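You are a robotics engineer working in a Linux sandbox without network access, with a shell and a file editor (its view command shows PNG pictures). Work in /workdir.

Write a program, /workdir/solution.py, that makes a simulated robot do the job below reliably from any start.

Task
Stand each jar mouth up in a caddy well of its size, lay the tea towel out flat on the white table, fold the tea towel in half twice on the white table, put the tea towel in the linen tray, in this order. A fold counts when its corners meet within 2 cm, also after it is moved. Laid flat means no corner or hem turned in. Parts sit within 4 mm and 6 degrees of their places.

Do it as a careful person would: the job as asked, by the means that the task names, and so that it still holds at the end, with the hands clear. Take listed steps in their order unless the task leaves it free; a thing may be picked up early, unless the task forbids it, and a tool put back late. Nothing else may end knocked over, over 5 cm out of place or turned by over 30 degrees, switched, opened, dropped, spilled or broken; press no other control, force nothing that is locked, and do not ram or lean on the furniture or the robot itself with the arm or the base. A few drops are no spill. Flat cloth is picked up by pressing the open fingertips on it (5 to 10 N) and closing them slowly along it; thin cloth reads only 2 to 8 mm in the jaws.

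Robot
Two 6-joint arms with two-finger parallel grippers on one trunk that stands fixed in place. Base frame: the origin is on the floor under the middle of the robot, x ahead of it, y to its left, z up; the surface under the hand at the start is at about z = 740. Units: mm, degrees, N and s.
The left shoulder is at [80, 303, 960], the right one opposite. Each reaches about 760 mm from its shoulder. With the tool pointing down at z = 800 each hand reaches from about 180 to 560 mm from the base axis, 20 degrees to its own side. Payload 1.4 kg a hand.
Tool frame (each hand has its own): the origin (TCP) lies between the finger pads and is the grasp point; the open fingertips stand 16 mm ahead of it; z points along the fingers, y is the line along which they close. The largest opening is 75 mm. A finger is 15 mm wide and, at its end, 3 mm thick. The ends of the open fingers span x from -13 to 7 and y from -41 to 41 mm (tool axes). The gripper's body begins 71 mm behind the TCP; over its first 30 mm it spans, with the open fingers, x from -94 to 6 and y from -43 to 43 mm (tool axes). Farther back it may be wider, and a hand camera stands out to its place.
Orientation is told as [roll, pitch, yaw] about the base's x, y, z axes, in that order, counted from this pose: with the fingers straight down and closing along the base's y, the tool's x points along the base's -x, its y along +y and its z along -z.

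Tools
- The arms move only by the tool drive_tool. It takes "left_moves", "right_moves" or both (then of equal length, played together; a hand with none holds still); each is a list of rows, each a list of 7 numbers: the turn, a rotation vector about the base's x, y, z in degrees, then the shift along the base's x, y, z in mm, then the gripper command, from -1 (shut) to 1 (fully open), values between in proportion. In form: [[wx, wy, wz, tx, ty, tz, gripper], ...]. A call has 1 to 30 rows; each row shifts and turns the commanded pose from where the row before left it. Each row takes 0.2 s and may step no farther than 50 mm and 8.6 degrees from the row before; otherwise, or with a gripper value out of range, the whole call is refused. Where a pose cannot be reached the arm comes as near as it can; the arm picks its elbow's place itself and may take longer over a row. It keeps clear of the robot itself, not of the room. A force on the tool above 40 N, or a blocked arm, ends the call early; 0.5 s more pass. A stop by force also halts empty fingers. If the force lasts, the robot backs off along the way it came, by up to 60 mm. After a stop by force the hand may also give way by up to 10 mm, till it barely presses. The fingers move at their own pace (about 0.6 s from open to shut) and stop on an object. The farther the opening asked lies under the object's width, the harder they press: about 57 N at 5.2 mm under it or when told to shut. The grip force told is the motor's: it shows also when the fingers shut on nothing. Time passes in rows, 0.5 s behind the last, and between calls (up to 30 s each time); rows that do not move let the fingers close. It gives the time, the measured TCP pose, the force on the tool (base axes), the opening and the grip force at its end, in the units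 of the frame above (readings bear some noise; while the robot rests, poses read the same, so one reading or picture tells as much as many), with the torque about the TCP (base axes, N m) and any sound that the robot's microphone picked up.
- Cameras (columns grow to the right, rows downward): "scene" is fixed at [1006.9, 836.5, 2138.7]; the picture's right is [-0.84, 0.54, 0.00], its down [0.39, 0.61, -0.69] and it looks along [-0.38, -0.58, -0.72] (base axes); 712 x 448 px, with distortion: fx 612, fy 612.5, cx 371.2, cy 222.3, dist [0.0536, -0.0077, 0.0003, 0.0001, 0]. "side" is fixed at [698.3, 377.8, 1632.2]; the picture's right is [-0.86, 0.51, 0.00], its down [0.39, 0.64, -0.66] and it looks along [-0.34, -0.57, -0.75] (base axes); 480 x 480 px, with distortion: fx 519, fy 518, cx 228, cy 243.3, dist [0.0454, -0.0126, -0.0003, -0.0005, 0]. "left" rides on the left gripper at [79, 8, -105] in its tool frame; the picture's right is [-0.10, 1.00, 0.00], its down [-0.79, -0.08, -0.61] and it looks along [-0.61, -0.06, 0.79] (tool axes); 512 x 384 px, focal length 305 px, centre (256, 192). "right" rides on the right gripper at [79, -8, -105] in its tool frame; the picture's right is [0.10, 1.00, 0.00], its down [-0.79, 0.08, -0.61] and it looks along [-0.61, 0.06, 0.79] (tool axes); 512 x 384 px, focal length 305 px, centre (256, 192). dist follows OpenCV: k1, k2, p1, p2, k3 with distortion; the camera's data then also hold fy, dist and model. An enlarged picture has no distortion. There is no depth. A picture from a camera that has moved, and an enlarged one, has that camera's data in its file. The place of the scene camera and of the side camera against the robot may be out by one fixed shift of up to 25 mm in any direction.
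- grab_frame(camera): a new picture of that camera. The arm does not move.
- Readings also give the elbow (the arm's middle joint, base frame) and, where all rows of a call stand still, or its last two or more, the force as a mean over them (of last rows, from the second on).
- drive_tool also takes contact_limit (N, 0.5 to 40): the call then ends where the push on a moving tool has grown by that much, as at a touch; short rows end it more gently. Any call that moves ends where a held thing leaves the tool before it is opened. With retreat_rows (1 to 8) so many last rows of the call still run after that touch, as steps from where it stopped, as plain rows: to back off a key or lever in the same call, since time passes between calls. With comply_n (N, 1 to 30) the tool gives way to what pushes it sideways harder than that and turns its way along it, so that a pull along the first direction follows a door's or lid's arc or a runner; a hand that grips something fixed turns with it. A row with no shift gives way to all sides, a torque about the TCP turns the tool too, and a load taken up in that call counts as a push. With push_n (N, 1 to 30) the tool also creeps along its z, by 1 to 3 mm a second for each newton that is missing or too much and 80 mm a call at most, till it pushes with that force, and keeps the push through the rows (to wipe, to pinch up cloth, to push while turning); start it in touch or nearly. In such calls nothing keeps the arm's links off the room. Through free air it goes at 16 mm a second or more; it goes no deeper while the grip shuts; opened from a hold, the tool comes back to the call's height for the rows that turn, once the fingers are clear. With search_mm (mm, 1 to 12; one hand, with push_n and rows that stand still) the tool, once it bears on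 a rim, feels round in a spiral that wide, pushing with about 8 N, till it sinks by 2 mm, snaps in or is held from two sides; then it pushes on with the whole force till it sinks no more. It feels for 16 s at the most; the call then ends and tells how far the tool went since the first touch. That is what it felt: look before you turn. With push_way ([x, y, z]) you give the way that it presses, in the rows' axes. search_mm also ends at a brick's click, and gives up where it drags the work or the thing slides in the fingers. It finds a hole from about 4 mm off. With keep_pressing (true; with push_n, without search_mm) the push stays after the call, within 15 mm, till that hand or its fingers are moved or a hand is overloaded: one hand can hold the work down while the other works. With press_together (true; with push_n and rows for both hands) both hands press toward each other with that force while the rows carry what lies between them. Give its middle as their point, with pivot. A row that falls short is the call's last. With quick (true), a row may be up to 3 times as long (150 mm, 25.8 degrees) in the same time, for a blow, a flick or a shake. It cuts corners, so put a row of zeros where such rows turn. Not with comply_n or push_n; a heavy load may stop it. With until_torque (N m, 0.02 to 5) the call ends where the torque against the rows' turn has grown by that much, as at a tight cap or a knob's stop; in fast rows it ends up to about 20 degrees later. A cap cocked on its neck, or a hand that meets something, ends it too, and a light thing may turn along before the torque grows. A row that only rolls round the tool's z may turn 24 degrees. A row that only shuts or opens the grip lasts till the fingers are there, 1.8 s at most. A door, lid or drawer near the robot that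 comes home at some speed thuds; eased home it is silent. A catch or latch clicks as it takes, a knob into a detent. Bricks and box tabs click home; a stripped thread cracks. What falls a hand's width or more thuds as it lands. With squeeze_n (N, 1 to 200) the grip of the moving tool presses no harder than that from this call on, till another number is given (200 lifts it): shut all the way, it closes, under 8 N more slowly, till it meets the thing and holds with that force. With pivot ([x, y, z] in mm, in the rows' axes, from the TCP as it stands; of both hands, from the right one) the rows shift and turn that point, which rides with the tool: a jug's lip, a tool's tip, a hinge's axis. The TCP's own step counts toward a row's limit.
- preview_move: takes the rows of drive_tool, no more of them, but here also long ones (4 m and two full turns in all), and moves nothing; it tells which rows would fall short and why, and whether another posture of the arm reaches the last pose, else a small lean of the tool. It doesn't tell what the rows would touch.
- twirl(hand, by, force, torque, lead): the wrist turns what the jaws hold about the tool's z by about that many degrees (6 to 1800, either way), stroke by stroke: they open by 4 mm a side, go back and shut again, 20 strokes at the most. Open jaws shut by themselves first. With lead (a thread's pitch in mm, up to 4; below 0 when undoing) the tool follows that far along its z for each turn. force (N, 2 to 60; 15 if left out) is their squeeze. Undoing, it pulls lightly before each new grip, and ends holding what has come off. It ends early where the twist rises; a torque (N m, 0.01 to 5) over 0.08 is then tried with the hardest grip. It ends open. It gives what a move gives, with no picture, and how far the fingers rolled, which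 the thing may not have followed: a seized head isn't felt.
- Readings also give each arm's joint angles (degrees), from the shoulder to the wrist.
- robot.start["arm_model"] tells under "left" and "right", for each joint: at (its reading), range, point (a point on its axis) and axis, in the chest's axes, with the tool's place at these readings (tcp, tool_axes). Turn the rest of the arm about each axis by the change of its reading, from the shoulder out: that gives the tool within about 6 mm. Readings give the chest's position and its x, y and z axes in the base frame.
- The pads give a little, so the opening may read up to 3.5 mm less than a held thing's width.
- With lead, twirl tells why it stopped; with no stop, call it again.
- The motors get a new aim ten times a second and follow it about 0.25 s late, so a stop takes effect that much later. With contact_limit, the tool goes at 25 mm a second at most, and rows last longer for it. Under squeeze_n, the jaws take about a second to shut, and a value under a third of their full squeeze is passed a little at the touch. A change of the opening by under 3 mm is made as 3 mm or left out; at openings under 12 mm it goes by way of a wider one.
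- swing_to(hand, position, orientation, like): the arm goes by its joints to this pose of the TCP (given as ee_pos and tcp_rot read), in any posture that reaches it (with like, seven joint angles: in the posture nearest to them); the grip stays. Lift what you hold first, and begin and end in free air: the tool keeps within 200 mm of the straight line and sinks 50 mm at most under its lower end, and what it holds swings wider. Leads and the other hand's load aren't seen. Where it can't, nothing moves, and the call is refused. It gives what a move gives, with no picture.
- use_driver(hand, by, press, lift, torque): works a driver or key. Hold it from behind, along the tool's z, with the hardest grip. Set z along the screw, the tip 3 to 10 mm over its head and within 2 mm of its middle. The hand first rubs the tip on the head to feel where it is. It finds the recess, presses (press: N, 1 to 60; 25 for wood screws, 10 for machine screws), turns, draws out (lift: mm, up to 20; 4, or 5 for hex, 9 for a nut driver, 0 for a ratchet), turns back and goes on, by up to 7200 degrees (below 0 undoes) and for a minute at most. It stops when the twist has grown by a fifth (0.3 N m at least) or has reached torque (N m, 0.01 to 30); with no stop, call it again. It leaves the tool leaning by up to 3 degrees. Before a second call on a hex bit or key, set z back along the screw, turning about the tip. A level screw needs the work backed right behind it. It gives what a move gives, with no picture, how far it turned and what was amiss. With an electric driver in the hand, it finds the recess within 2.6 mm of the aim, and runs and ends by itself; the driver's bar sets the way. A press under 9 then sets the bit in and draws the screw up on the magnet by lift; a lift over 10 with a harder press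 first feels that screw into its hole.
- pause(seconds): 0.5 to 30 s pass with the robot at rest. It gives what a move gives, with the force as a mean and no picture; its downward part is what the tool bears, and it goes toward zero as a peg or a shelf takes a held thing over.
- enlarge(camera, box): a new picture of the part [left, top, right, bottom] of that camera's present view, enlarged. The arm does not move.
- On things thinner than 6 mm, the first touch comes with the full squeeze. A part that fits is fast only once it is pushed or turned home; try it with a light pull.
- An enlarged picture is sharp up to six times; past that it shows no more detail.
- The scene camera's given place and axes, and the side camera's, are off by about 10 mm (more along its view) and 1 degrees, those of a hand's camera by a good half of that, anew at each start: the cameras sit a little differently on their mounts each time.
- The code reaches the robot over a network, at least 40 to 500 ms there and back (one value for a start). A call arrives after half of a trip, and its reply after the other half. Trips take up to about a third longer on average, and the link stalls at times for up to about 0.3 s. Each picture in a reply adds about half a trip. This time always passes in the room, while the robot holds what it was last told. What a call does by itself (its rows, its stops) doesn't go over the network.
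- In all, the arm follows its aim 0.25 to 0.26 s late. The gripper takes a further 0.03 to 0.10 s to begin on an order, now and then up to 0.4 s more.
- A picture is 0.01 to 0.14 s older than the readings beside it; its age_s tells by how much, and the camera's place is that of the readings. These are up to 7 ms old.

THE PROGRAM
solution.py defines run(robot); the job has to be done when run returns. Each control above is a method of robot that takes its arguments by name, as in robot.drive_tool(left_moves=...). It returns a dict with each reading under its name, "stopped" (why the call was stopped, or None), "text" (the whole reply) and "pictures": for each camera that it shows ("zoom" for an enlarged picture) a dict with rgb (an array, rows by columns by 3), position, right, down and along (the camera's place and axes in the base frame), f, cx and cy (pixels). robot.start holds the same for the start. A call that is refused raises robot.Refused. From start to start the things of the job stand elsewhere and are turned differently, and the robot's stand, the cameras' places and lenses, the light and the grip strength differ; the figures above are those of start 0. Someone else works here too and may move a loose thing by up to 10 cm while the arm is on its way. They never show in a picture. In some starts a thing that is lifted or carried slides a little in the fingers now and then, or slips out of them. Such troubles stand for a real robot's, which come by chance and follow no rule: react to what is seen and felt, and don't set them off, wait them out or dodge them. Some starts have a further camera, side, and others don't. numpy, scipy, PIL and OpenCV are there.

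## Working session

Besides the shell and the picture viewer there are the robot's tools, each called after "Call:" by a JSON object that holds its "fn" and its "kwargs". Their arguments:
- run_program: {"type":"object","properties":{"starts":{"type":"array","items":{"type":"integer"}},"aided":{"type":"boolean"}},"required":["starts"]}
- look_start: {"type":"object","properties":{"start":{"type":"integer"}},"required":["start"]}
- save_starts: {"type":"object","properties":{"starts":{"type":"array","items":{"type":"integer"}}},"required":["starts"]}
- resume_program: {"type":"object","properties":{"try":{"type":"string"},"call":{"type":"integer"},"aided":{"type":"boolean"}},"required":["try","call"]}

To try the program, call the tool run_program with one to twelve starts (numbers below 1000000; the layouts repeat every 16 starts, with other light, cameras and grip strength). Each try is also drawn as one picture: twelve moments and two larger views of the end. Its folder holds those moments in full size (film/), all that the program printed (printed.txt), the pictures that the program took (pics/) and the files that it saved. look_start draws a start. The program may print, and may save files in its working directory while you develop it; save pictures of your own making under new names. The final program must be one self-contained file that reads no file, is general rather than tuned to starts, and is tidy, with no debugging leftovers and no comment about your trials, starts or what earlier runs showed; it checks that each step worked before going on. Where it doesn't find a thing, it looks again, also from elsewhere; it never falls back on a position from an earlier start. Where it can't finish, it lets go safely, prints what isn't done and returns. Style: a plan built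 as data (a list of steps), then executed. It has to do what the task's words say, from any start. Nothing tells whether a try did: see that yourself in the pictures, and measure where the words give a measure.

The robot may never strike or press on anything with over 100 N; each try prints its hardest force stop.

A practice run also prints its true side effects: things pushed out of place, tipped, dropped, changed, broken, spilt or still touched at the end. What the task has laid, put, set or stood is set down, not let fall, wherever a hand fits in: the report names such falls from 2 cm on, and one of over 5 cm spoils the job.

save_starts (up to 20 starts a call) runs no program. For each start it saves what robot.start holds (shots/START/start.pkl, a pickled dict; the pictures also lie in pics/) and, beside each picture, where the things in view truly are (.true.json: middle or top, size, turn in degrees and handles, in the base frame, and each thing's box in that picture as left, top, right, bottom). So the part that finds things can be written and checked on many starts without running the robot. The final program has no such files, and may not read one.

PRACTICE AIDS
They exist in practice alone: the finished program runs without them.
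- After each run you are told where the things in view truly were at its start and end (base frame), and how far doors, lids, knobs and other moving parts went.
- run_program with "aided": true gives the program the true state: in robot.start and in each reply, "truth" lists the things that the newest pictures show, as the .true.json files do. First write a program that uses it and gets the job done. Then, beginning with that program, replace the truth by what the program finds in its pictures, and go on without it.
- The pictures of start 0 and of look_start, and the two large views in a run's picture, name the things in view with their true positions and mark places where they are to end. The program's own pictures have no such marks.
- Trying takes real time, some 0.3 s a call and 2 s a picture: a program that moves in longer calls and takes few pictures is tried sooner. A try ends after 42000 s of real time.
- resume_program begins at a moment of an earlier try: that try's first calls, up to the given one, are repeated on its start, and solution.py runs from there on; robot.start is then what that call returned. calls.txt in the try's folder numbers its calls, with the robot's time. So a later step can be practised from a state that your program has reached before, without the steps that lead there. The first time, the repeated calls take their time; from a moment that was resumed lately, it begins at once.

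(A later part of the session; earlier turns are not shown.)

Call:
{"fn": "resume_program", "kwargs": {"try": "094_start86", "call": 307, "aided": true}}

```text
start 86: the program ran to its end; ended at 827 s after 38 calls; force stops 0; side effects: none; picture: runs/103_start86/film.png
truly, at the start (base frame, mm): jar caddy middle [455.0, 346.0, 757.0], turned 117.0 degrees; small washed jar middle [626.0, 186.0, 773.0], turned -54.0 degrees; small washed jar middle [253.0, 321.0, 773.0], turned -150.0 degrees; large washed jar middle [604.0, 61.0, 787.0], turned -59.0 degrees; large washed jar middle [440.0, 172.0, 787.0], turned -38.0 degrees; tea towel middle [485.0, -101.0, 760.0], its own corners [[476.0, -88.0, 741.0], [487.0, -232.0, 765.0], [465.0, -139.0, 780.0], [490.0, 55.0, 741.0]], 24% lying open; white table top [492.0, -85.0, 740.0], turned 90.0 degrees; tray top [392.0, -405.0, 744.0], turned -90.0 degrees; linen tray middle [392.0, -405.0, 752.0], turned -90.0 degrees
truly, at the end (base frame, mm): jar caddy middle [452.0, 342.0, 757.0], turned 116.0 degrees; small washed jar middle [550.0, 391.0, 783.0], turned -15.0 degrees; small washed jar middle [496.0, 363.0, 783.0], turned 93.0 degrees; large washed jar middle [430.0, 332.0, 797.0], turned -38.0 degrees; large washed jar middle [361.0, 299.0, 797.0], turned -3.0 degrees; tea towel middle [513.0, -70.0, 743.0], its own corners [[379.0, 38.0, 746.0], [372.0, 24.0, 741.0], [668.0, 14.0, 741.0], [667.0, 23.0, 741.0]], 47% lying open; white table top [492.0, -85.0, 740.0], turned 90.0 degrees; tray top [392.0, -405.0, 744.0], turned -90.0 degrees; linen tray middle [392.0, -405.0, 752.0], turned -90.0 degrees
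```

```bash
cd /workdir; cat > dev/r3.sh <<'EOF'
for d in $(ls -d /workdir/runs/* | tail -$1); do echo $d; grep -v "SAVED\|HAUL Hook\|END" $d/out.txt | cut -d']' -f2- | cut -c1-220; done
python3 -c "
import cv2,glob,numpy as np
a=[cv2.imread(d+'/film1.png') for d in sorted(glob.glob('/workdir/runs/*'))[-$1:]]
t=[[x[r:r+234,c:c+312] for r in range(0,x.shape[0],234) for c in range(0,1560,312)][:6] for x in a if x is not None]
cv2.imwrite('/workdir/view/a.png',np.vstack([np.hstack(r+[0*r[0]]*(6-len(r))) for r in t]))"
EOF
sh dev/r3.sh 3
```

```text
/workdir/runs/101_start86
 VARIANT 0
 see_towel ('t009', 'area 0.47 seen 1.00 rag 7', 'sides', array([181., 311., 183., 308.]), 'true', [16, 8, 309, 312, 307, 315], array([6., 1., 1., 3.]), 'err', array([11.,  8.,  4.,  4.]), 0.48)
 HAUL Doubling HOOK c16.3 gap56 turn-4 l [516  12]>[571  78] r [ 510 -107]>[553 -64]
 sight ('left', array([2., 8.]), 'true corners', [[1.0, -3.0], [-4.0, 12.0]])
 sight ('right', array([-2., -4.]), 'true corners', [[1.0, -3.0], [-4.0, 12.0]])
 ramp (57.0, 'tip z19 | -141 -14 6 | -146 1 1 | 152 -13 1 | 153 -21 3')
 scoop tip z18 | -140 -40 5 | -146 -24 1 | 151 -39 1 | 151 -47 3
 clamp ([('l', 1.8, 61), ('r', 56.8, 2)], 'tip z5 | -143 -32 6 | -147 -17 1 | 146 -32 1 | 141 -41 1')
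 done [[381, 47, 5], [375, 31, 1], [670, 32, 1], [666, 42, 1]] [18, 11, 285, 295, 290, 291] [('l', 1.8, 60), ('r', 56.6, 0)] 
 sight ('right', array([0., 0.]), 'true corners', [[9.0, 8.0], [14.0, -9.0]])
 lift ([('l', 1.8, 60), ('r', 1.8, 60)], 'tip z4 | -145 -21 5 | -151 -8 1 | 147 -30 1 | 143 -40 1')
 pinch ([[16, -1, 23]], [('l', 1.8, 60), ('r', 1.8, 60)], [[379, 36, 5], [372, 23, 1], [671, 31, 1], [667, 41, 1]], [15, 11, 288, 299, 292, 295])
 carry ([[0, -6, 6], [-2, 9, 1]], [('l', 1.8, 60), ('r', 1.8, 60)], [[481, 136, 17], [327, -67, 27], [461, -19, 1], [453, 133, 8]], [256, 152, 30, 144, 158, 237])
 done [[484, 135, 10], [316, -67, 26], [455, -21, 1], [461, 130, 3]] [263, 151, 24, 148, 159, 245]  
 see_towel ('t059', 'area 0.27 seen 1.00 rag 52', 'sides', array([217., 143., 150., 289.]), 'true', [263, 151, 24, 148, 159, 245], array([10., 26.,  1.,  3.]), 'err', array([10., 24., 99., 32.]), 0.33)
/workdir/runs/102_start86
 VARIANT 1
 see_towel ('t009', 'area 0.47 seen 1.00 rag 7', 'sides', array([182., 311., 183., 308.]), 'true', [16, 8, 309, 312, 307, 315], array([6., 1., 1., 3.]), 'err', array([11.,  8.,  4.,  4.]), 0.48)
 HAUL Doubling HOOK c18.6 gap56 turn-4 l [516  12]>[571  78] r [ 510 -108]>[553 -64]
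 sight ('left', array([2., 8.]), 'true corners', [[1.0, -3.0], [-4.0, 12.0]])
 sight ('right', array([-0., -2.]), 'true corners', [[1.0, -3.0], [-4.0, 12.0]])
 ramp (59.2, 'tip z18 | -138 -15 6 | -144 -1 1 | 152 -13 1 | 154 -20 3')
 scoop tip z18 | -142 -39 5 | -148 -25 1 | 147 -36 1 | 149 -44 3
 clamp ([('l', 2.4, 60), ('r', 58.8, 1)], 'tip z6 | -141 -33 4 | -148 -18 1 | 143 -27 1 | 145 -35 3')
 done [[387, 50, 4], [379, 35, 1], [671, 31, 1], [670, 39, 1]] [17, 8, 284, 292, 285, 291] [('l', 2.4, 60), ('r', 58.8, 0)] 
 sight ('right', array([-1., -9.]), 'true corners', [[13.0, 4.0], [20.0, -12.0]])
 lift ([('l', 2.4, 60), ('r', 0.0, 44)], 'tip z6 | -141 -33 4 | -148 -17 1 | 147 -25 1 | 145 -32 1')
 lift ([('l', 2.4, 60), ('r', 2.2, 60)], 'tip z6 | -142 -25 4 | -147 -10 1 | 150 -13 1 | 148 -18 2')
 pinch ([[8, 2, 13]], [('l', 2.4, 60), ('r', 2.2, 60)], [[385, 42, 4], [379, 28, 1], [676, 19, 1], [675, 22, 2]], [16, 4, 290, 297, 292, 295])
 carry ([[-1, -5, 5], [1, 9, 4]], [('l', 2.2, 60), ('r', 2.2, 60)], [[499, 124, 13], [472, 111, 6], [452, 116, 3], [453, 119, 3]], [31, 4, 47, 21, 50, 20])
 done [[501, 125, 10], [478, 110, 4], [459, 116, 2], [460, 118, 1]] [28, 3, 42, 20, 44, 19]  ('local', [[20, 19, 6], [6, -5, 0], [-14, -8, -2], [-13, -6, -3]])
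 see_towel ('t066', 'area 0.19 seen 1.00 rag 17', 'sides', array([147., 175., 114., 182.]), 'true', [28, 3, 42, 20, 44, 19], array([10.,  4.,  2.,  1.]), 'err', array([31.,  8., 25., 25.]), 0.25)
/workdir/runs/103_start86
 VARIANT 2
 see_towel ('t009', 'area 0.47 seen 1.00 rag 7', 'sides', array([181., 311., 183., 308.]), 'true', [16, 8, 309, 312, 307, 315], array([6., 1., 1., 3.]), 'err', array([11.,  8.,  4.,  4.]), 0.48)
 HAUL Doubling HOOK c16.9 gap56 turn-4 l [516  12]>[571  78] r [ 510 -107]>[553 -64]
 sight ('left', array([2., 8.]), 'true corners', [[1.0, -3.0], [-4.0, 12.0]])
 sight ('right', array([-1., -5.]), 'true corners', [[1.0, -3.0], [-4.0, 12.0]])
 send TROUBLE something slipped from the fingers
 ramp (58.8, 'tip z19 | -141 -17 6 | -147 -1 1 | 149 -16 1 | 150 -23 3')
 scoop tip z18 | -145 -35 6 | -151 -19 1 | 144 -34 1 | 145 -42 3
 clamp TROUBLE the finger does not get under the towel
 haul TROUBLE the finger does not get under the towel
 haul TROUBLE the finger does not get under the towel
 see_towel ('t038', 'area 0.45 seen 1.00 rag 22', 'sides', array([309., 191., 291., 182.]), 'true', [16, 9, 288, 296, 290, 295], array([6., 1., 1., 1.]), 'err', array([13.,  8.,  3., 10.]), 0.47)
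```

View /workdir/view/a.png

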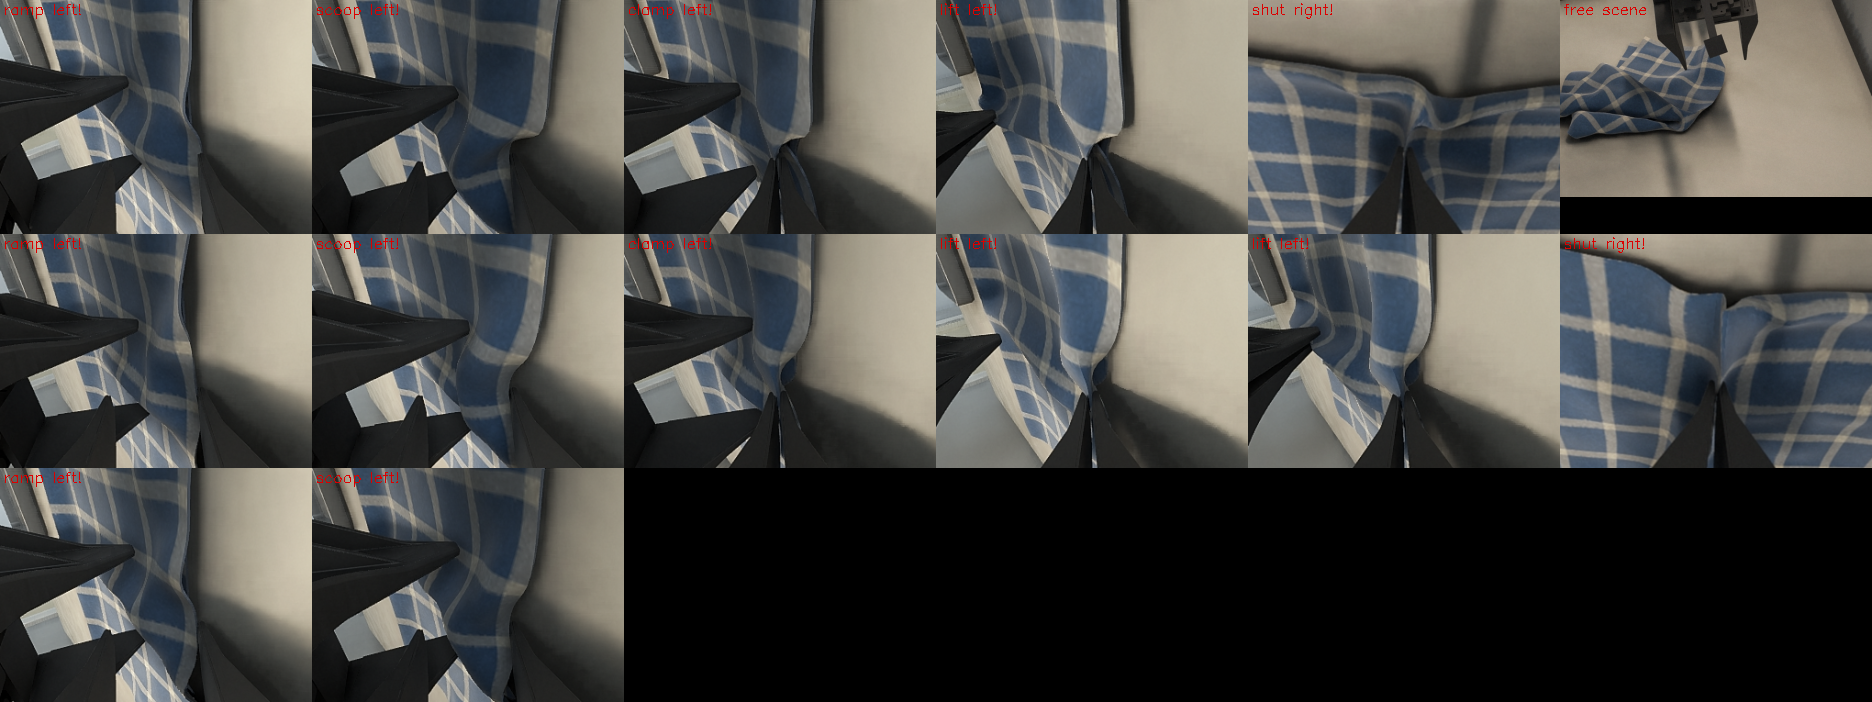

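```bash
cd /workdir; wc -l src/*
```

```text
   111 src/00_head.py
   196 src/10_arm.py
   144 src/20_rig.py
   144 src/30_view.py
   250 src/35_calib.py
   162 src/40_find.py
   145 src/42_jars_see.py
    99 src/43_close.py
    85 src/45_room.py
   160 src/50_station.py
   178 src/55_survey.py
   119 src/60_jar_plan.py
   252 src/62_jar_move.py
   350 src/70_towel_see.py
   438 src/72_towel_haul.py
   487 src/74_towel_steps.py
    41 src/80_plan.py
  3361 total
4 layers) -> nudges after fold1, fold2, in tray
```

```bash
cd /workdir; cat src/70_*.py
```

```text
# -------------------------------------------------------------------------------- seeing the towel

TOWEL_LENGTH, TOWEL_WIDTH, CLOTH_Z = 388.0, 310.0, TABLE_Z + 2
TOWEL_AREA = TOWEL_LENGTH * TOWEL_WIDTH
OUTLINE_STEP = 4.0
CHECK, STRIPE, LAYER = 39.3, 8.6, 2.0


def blue_cells(grid, view, shown, z=CLOTH_Z):
    """Those of the cells shown that are clearly bluer than the white table, with the stripes between them."""
    shade = np.log(grid.map(view, blur(view.rgb, 0.8), z) + 12)
    tint = shade[..., 2] - shade[..., 0]
    tint -= np.clip(np.percentile(np.append(tint[shown], 0), 25), -0.25, 0.08)
    level = np.clip(0.45 * np.median(np.append(tint[shown & (tint > 0.2)], 1)), 0.14, 0.22)
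    blue = cv2.morphologyEx(np.uint8(shown & (tint > level)), cv2.MORPH_OPEN, disc(1))
    return cv2.morphologyEx(blue, cv2.MORPH_CLOSE, disc(7))


def shaded_cells(grid, eye, box, top):
    """The cells of the table that a box covers or hides from an eye."""
    corners = at_height(box.corners, top)
    shadow = eye + (corners - eye) * (eye[2] - TABLE_Z) / max(eye[2] - top, 20)
    hull = cv2.convexHull(grid.to_cells(np.vstack([corners, shadow])).astype(np.int32))
    return cv2.fillConvexPoly(np.zeros(grid.points.shape[:2], np.uint8), hull, 1) > 0


def thread_directions(colours):
    """The direction of the towel's check in each cell, as a complex number of four times its angle."""
    down, right = np.gradient(blur(np.log(colours[..., 0] + 20), 1.0))
    slope = right + 1j * down
    return slope ** 4 / (abs(slope) ** 3 + 1e-9)


def cloth_and_bare(room, grid, view):
    """The cells in which a view shows the towel, and those in which it shows that the towel is not."""
    shown = grid.shown(view, CLOTH_Z) & ~shaded_cells(grid, view.position, room.caddy, SAFE_HEIGHT)
    blue = blue_cells(grid, view, shown & (room.table.outside(grid.points) < -5))
    return blue, cv2.erode(np.uint8(shown), disc(3)) & (1 - blue)


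def cloth_points(room, view, middle):
    """Where a close view shows cloth round a point: what is blue, and what lies within the sharp edges near that."""
    grid, z = Grid(middle, 65, 0.5), middle[2]
    shown, colours = grid.shown(view, z) & (room.table.outside(grid.points) < -3), grid.map(view, np.float32(view.rgb), z)
    blue, shade = blue_cells(grid, view, shown, z), np.log(colours + 12)
    if not blue.any():
        raise Trouble("a corner of the tea towel is not in sight")
    plain = (cv2.erode(np.uint8(shown), disc(8)) > 0) & (abs(room.tray.outside(grid.points)) > 9)
    sharpness = np.hypot(*np.gradient(blur(shade, 1) - blur(shade, 3), axis=(0, 1))).max(axis=-1)
    edges = plain & (sharpness > max(5 * np.percentile(sharpness[shown], 25), 0.004))
    edged = cv2.morphologyEx(edges & cv2.dilate(blue, disc(30)) | blue, cv2.MORPH_CLOSE, disc(10))
    lit = colours[..., 2] > 0.75 * np.median(colours[blue > 0, 2])
    cloth = cv2.morphologyEx(cv2.erode(edged, disc(3)) & lit | blue, cv2.MORPH_OPEN, disc(3))
    labels = cv2.connectedComponents(cv2.dilate(cloth, disc(2)))[1]
    return at_height(grid.points[(labels == np.bincount(labels[blue > 0]).argmax()) & (cloth > 0)], z)


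def kept_apart(points, distance):
    """Those of some points that keep a distance from all that are taken before them."""
    taken = []
    for point in points:
        if all(norm(point - other) > distance for other in taken):
            taken.append(point)
    return taken


def side_lengths(corners):
    return norm(np.roll(corners, -1, axis=0) - corners)


def evenly_spaced(ring):
    ring = np.vstack([ring, ring[0]])
    way = np.concatenate([[0], np.cumsum(norm(np.diff(ring, axis=0)))])
    return resample(ring, way, np.arange(0, way[-1] + 1e-6, OUTLINE_STEP))


def with_pale_border(outline, views):
    """The outline of the blue, widened as far as the stripes that cross it go on."""
    def smooth(values, length):
        return gaussian_filter1d(values, length / OUTLINE_STEP, axis=0, mode="wrap")

    outline, offsets = smooth(outline, 3), np.arange(-5.0, 14)
    normals = left_of(unit(np.roll(outline, 3, axis=0) - np.roll(outline, -3, axis=0)))
    points = at_height(outline[:, None] + offsets[:, None] * normals[:, None], CLOTH_Z)
    echo = np.zeros(points.shape[:2])
    for view in views:
        red = sample(np.where(view.unhidden(), np.log(view.rgb[..., 0] + np.float32(20)), np.nan), view.project(points))
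        stripes = red - smooth(red, 10)
        echo += np.where(np.isfinite(stripes).all(axis=1, keepdims=True), stripes * stripes[:, :1], 0)
    echo = smooth(echo, 14)
    border = np.minimum.accumulate(echo > 0.3 * echo[:, :1], axis=1).sum(axis=1) + offsets[0] - 1
    return evenly_spaced(outline + median_filter(np.maximum(border, 0), 21, mode="wrap")[:, None] * normals)


@dataclass
class Hem:
    """A straight stretch of the outline; `flaw` tells by how much it is unlike a whole side of the towel."""
    start: np.ndarray
    end: np.ndarray
    alignment: float
    flaw: float


@dataclass
class Patch:
    """The uppermost cloth within `half` of a spot, which counts from a corner along its two hems.

    The check ends in a pale stripe at those hems that face the way `pale`, and in blue at the others.
    """
    corner: np.ndarray
    hems: np.ndarray
    pale: np.ndarray
    spot: tuple = (26, 26)
    half: int = 48

    def own(self, points):
        return (points - self.corner) @ np.linalg.pinv(self.hems)

    def shifted(self, own):
        return replace(self, corner=self.corner + own @ self.hems)

    def check(self, own):
        """How blue the cloth is at places that count from the corner."""
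        is_stripe = -own * np.sign(self.hems @ self.pale) % CHECK < STRIPE
        return blur(np.where(is_stripe, 0.3, 1).prod(axis=-1) * (own > 0).all(axis=-1), 1.2)

    def tint(self, view):
        """How blue a view shows the patch, and where it shows it."""
        pixels = view.project(self.corner + (square(np.arange(-self.half, self.half + 1)) + self.spot) @ self.hems)
        shade = np.log(sample(blur(view.rgb, 0.6), pixels, 0) + 12)
        return shade[..., 2] - shade[..., 0], sample(view.unhidden(), pixels, 0) > 0.9

    def locate(self, view, reach=15):
        """How well a view shows the check near there (1 at best), and by how much it lies off."""
        check = self.check(square(np.arange(-self.half - reach, self.half + reach + 1)) + self.spot)
        tint, shown = self.tint(view)
        if (shown * check[reach:-reach, reach:-reach]).sum() < 500:
            return 0.0, np.zeros(3)
        match = np.nan_to_num(cv2.matchTemplate(check, tint, cv2.TM_CCOEFF_NORMED, mask=np.float32(shown)), posinf=0)
        return match.max(), (reach - np.array(np.unravel_index(match.argmax(), match.shape))[::-1]) @ self.hems

    def fitted(self, view, reach):
        """The patch turned, sheared and shifted onto the check that a view shows, and how well it then matches."""
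        tint, shown = self.tint(view)
        down, right = np.gradient(blur(tint, 1.2))
        slopes = ((right + 1j * down) ** 2)[cv2.erode(np.uint8(shown), disc(4)) > 0]
        turns = np.array([np.angle(family[abs(np.angle(family)) < 55 * DEG].sum()) / 2 for family in (-slopes, slopes)])
        hems = heading(turns + [0, np.pi / 2])[:, :2] @ self.hems
        turned = replace(self, corner=self.corner + self.spot @ (self.hems - hems), hems=hems)
        match, shift = turned.locate(view, reach)
        return replace(turned, corner=turned.corner + shift), match


@dataclass
class Ledge:
    """Cloth that sticks out by `width` from under the second hem of the top layer, at `place` along that hem."""
    top: Patch
    width: float
    place: float


class Corner:
    """A corner of the towel's outline, seen from close by."""

    def __init__(self, room, view, patch):
        self.view, self.points = view, cloth_points(room, view, patch.corner + 15 * patch.hems.sum(axis=0))
        own = patch.own(self.points)
        tips = own[(own @ heading(np.arange(25, 66, 10) * DEG)[:, :2].T).argmin(axis=0)]
        self.patch = replace(patch.shifted(tips.min(axis=0)), spot=(28, 28), half=26)
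        self.notch = norm(self.patch.own(self.points)).min()

    def single_layer(self):
        """The corner of the cloth that lies here, and by how much the outline is unlike that of one lying flat."""
        fits = [replace(self.patch, pale=signs @ self.patch.hems).fitted(self.view, 8) for signs in square([-1, 1]).reshape(4, 2)]
        flaws = []
        for patch, match in fits:
            own = patch.own(self.points)
            flaws.append(max(norm(own).min(), -2 - own[own.max(axis=1) < 45].min(initial=0), 50 * (0.75 - match)))
        return fits[np.argmin(flaws)][0], min(flaws)

    def top_layer(self):
        """The corner of the uppermost layer."""
        inner, _ = replace(self.patch.shifted(np.array([14, 14])), spot=(44, 44)).fitted(self.view, 20)
        starts = [replace(inner.shifted(step), spot=self.patch.spot) for step in CHECK * square([-1, 0, 1]).reshape(9, 2)]
        fits = [start.fitted(self.view, 6) for start in starts if abs(self.patch.own(start.corner) - 20).max() < 28]
        return max(fits, key=lambda fit: fit[1] - 0.006 * self.patch.own(fit[0].corner).sum())[0]

    def ledges(self):
        """The widest ledge near the corner beside each hem of the uppermost layer."""
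        top, places = self.top_layer(), np.arange(0, 52, 4)
        for patch in (top, replace(top, hems=top.hems[::-1])):
            inward, along = patch.own(self.points).T
            widths = minimum_filter1d([-inward[abs(along - place) < 2].min(initial=0) for place in places], 5)[3:-2]
            best = (widths - 0.15 * places[3:-2]).argmax()
            yield Ledge(patch, widths[best], places[3 + best])


class Oblong:
    """The flat or folded towel, with its `ways`: that to the corner of its two pale hems and that to each crease.

    Its own x runs along its shorter sides, towards the last crease. The ways need only be roughly right.
    """

    def __init__(self, corners, ways):
        sides = np.roll(corners, -1, axis=0) - corners
        front = max((sides - np.roll(sides, 2, axis=0)) / 2, key=lambda side: unit(side) @ ways[-1] - norm(side) / 60)
        self.corners, self.middle, self.axes = corners, corners.mean(axis=0), turn_about(2, bearing(front))
        self.half = abs((corners - self.middle) @ self.axes).mean(axis=0)[:2]
        self.ways = ways @ turn_about(2, (len(ways) > 1) * (bearing(ways[-1]) - bearing(front)))
        self.pale, self.creases = self.ways[0], self.ways[1:]

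    def moved(self, middle, axes):
        turn = self.axes @ axes.T
        return Oblong(middle + (self.corners - self.middle) @ turn, self.ways @ turn)

    def loose_corners(self, floor):
        """Patches at the corners at which no crease ends."""
        return [Patch(at_height(corner, floor + LAYER * 2 ** len(self.creases)),
                      (self.axes * np.sign((self.middle - corner) @ self.axes)).T[:2], self.pale)
                for corner in self.corners if (self.creases @ (corner - self.middle) < 0).all()]


class Towel:
    """The towel's outline on the table, anticlockwise: where some view shows it and none shows bare table."""

    def __init__(self, room, views):
        self.room, self.views, self.grid = room, views, Grid(room.table.middle, 560, 2)
        grid = self.grid
        cloth, bare = np.max([cloth_and_bare(room, grid, view) for view in views], axis=0)
        blue = cv2.morphologyEx(cv2.morphologyEx(cloth & (1 - bare), cv2.MORPH_OPEN, disc(1)), cv2.MORPH_CLOSE, disc(7))
        contours, _ = cv2.findContours(blue, cv2.RETR_EXTERNAL, cv2.CHAIN_APPROX_NONE)
        contour = max(contours, key=cv2.contourArea, default=np.zeros((1, 1, 2), np.int32))[::-1, 0]
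        self.share_seen = cv2.dilate(bare, disc(5))[contour[:, 1], contour[:, 0]].mean()
        self.outline = with_pale_border(evenly_spaced(at_height(grid.to_room(contour), TABLE_Z)), views)
        self.area = cv2.contourArea(np.float32(self.outline[:, :2]))
        self.mask = cv2.fillPoly(0 * blue, [np.rint(grid.to_cells(self.outline)).astype(np.int32)], 1)
        self.points = at_height(grid.points[self.mask > 0], TABLE_Z)
        self.middle, self.footprint = self.points.mean(axis=0), grid.points[::7, ::7][self.mask[::7, ::7] > 0]

    def has_moved(self, view):
        """Whether a fixed camera shows bare table where it last showed cloth, or the other way round."""
        earlier = [old for old in self.views if old.camera is view.camera]
        if not earlier:
            return False
        (cloth, bare), (was_cloth, was_bare) = (cloth_and_bare(self.room, self.grid, each) for each in (view, earlier[-1]))
        changed = cloth & cv2.erode(was_bare, disc(3)) | bare & cv2.erode(was_cloth, disc(3))
        return (cv2.morphologyEx(changed, cv2.MORPH_OPEN, disc(1)) & cv2.dilate(self.mask, disc(40))).sum() > 300

    @property
    def sides(self):
        """The lengths of the sides, in two pairs of a short and a long one."""
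        return np.sort(side_lengths(self.corners).reshape(2, 2))

    @property
    def raggedness(self):
        """How far the outline strays from the four-sided figure that fits it."""
        sides = np.linspace(self.corners, np.roll(self.corners, -1, axis=0), 80).reshape(-1, 1, 3)
        distances = norm(sides - self.outline)
        return max(distances.min(axis=0).max(), distances.min(axis=1).max())

    def outward(self, point, reach):
        """The way out of the cloth that lies within reach of a point of the outline."""
        return unit(point - self.points[norm(self.points - point) < reach].mean(axis=0))

    def tips(self):
        """The points of the outline that stand out most, the farthest first."""
        return kept_apart(self.outline[np.argsort(-norm(self.outline - self.middle))], 110)

    def hems(self):
        """The straight stretches of the outline, with how well each runs along the check."""
        count, spans = len(self.outline), np.arange(int(1.4 * TOWEL_LENGTH / OUTLINE_STEP))
        ahead = self.outline[(np.arange(count)[:, None] + spans) % count] - self.outline[:, None]
        bulge = np.tril(abs(left_of(unit(ahead)) @ np.swapaxes(ahead, 1, 2))).max(axis=2)
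        merit = (norm(ahead) - 3 * bulge) * (bulge < 3 + 0.04 * norm(ahead))
        threads, hems = self.grid.merge(self.views, CLOTH_Z, thread_directions)[self.mask > 0], []
        while merit.max() > 110:
            first, span = np.unravel_index(merit.argmax(), merit.shape)
            start, along, length = self.outline[first], unit(ahead[first, span]), norm(ahead[first, span])
            offset = (np.arange(count)[:, None] - first) % count
            merit[(offset < span - 3) | (offset + spans > count + 3)] = 0
            x, y = (self.points - start) @ along, (self.points - start) @ left_of(along)
            band = threads[(x > 0) & (x < length) & (y > bulge[first, span] + 5) & (y < 70)]
            alignment = (band.sum() * np.exp(-4j * bearing(along))).real / (abs(band).sum() + 1e-9)
            overhang = np.ptp(np.append(x[y < 60], [0, length])) - length
            shortfall = min(abs(length + 8 - side) for side in (TOWEL_WIDTH, TOWEL_LENGTH))
            hems.append(Hem(start, start + length * along, alignment, overhang + shortfall))
        return hems

    @cached_property
    def corners(self):
        """The corners, anticlockwise, of the four-sided figure that fits the outline."""
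        corners = at_height(cv2.boxPoints(cv2.minAreaRect(np.float32(self.outline[:, :2]))), TABLE_Z)
        for _ in range(3):
            normals = left_of(unit(np.roll(corners, -1, axis=0) - corners))
            nearest = abs(self.outline @ normals.T - (corners * normals).sum(axis=1)).argmin(axis=1)
            if np.bincount(nearest, minlength=4).min() < 5:
                break
            lines = np.array([cv2.fitLine(np.float32(self.outline[nearest == side, :2]), cv2.DIST_HUBER, 0, 0.01, 0.01)
                              for side in range(4)])[..., 0]
            lines = np.cross(at_height(lines[:, 2:], 1.0), at_height(lines, 0.0))
            crossings = np.cross(np.roll(lines, 1, axis=0), lines)
            if abs(crossings[:, 2]).min() < 0.7:
                break
            corners = at_height(crossings / crossings[:, 2:], TABLE_Z)
        return corners


def see_towel(station, near=None):
    """Looks for the towel around some points, and all over the table if it is not wholly there."""
    room, views = station.room, []
    for attempt in range(4):
        points = table_points(room.table, 45)
        if near is not None:
            points = points[norm(points[:, None, :2] - near[:, :2]).min(axis=1) < 70]
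        views += station.overlook(station.arms, points)
        if attempt == 1:
            station.park(showing=points)
        if attempt < 2:
            views += station.watch(surroundings(points, 40))
        towel = Towel(room, views)
        near = towel.footprint if towel.area > 0.1 * TOWEL_AREA else None
        if near is not None and towel.share_seen > 0.98 - 0.15 * attempt:
            room.towel = near
            return towel
    raise Trouble("the tea towel is not in sight")


def see_corner(station, patch):
    """Looks at a corner of the towel with the nearer hand's camera."""
    middle = patch.corner + 25 * patch.hems.sum(axis=0)
    for arm in sorted(station.arms, key=lambda arm: norm(middle - arm.base)):
        station.park(station.rig.other(arm))
        for view in station.overlook([arm], surroundings(middle, 45), enlarged=True):
            if patch.tint(view)[1].mean() > 0.9:
                return Corner(station.room, view, patch)
    raise Trouble("a corner of the tea towel is not in sight")


@lru_cache(maxsize=1)
def single_corners(station, towel):
    """The four corners of the open towel, each with its flaw; those that are plainly turned in are not looked at."""
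    found, corners = [], at_height(towel.corners, CLOTH_Z)
    for index in np.argsort(corners[:, 1]):
        hems = unit(corners[[index - 3, index - 1]] - corners[index])
        patch = Patch(corners[index], hems, hems.sum(axis=0))
        found.append((patch, np.inf))
        if norm(towel.outline - patch.corner).min() < 22:
            with suppress(Trouble):
                found[-1] = see_corner(station, patch).single_layer()
    return found
```

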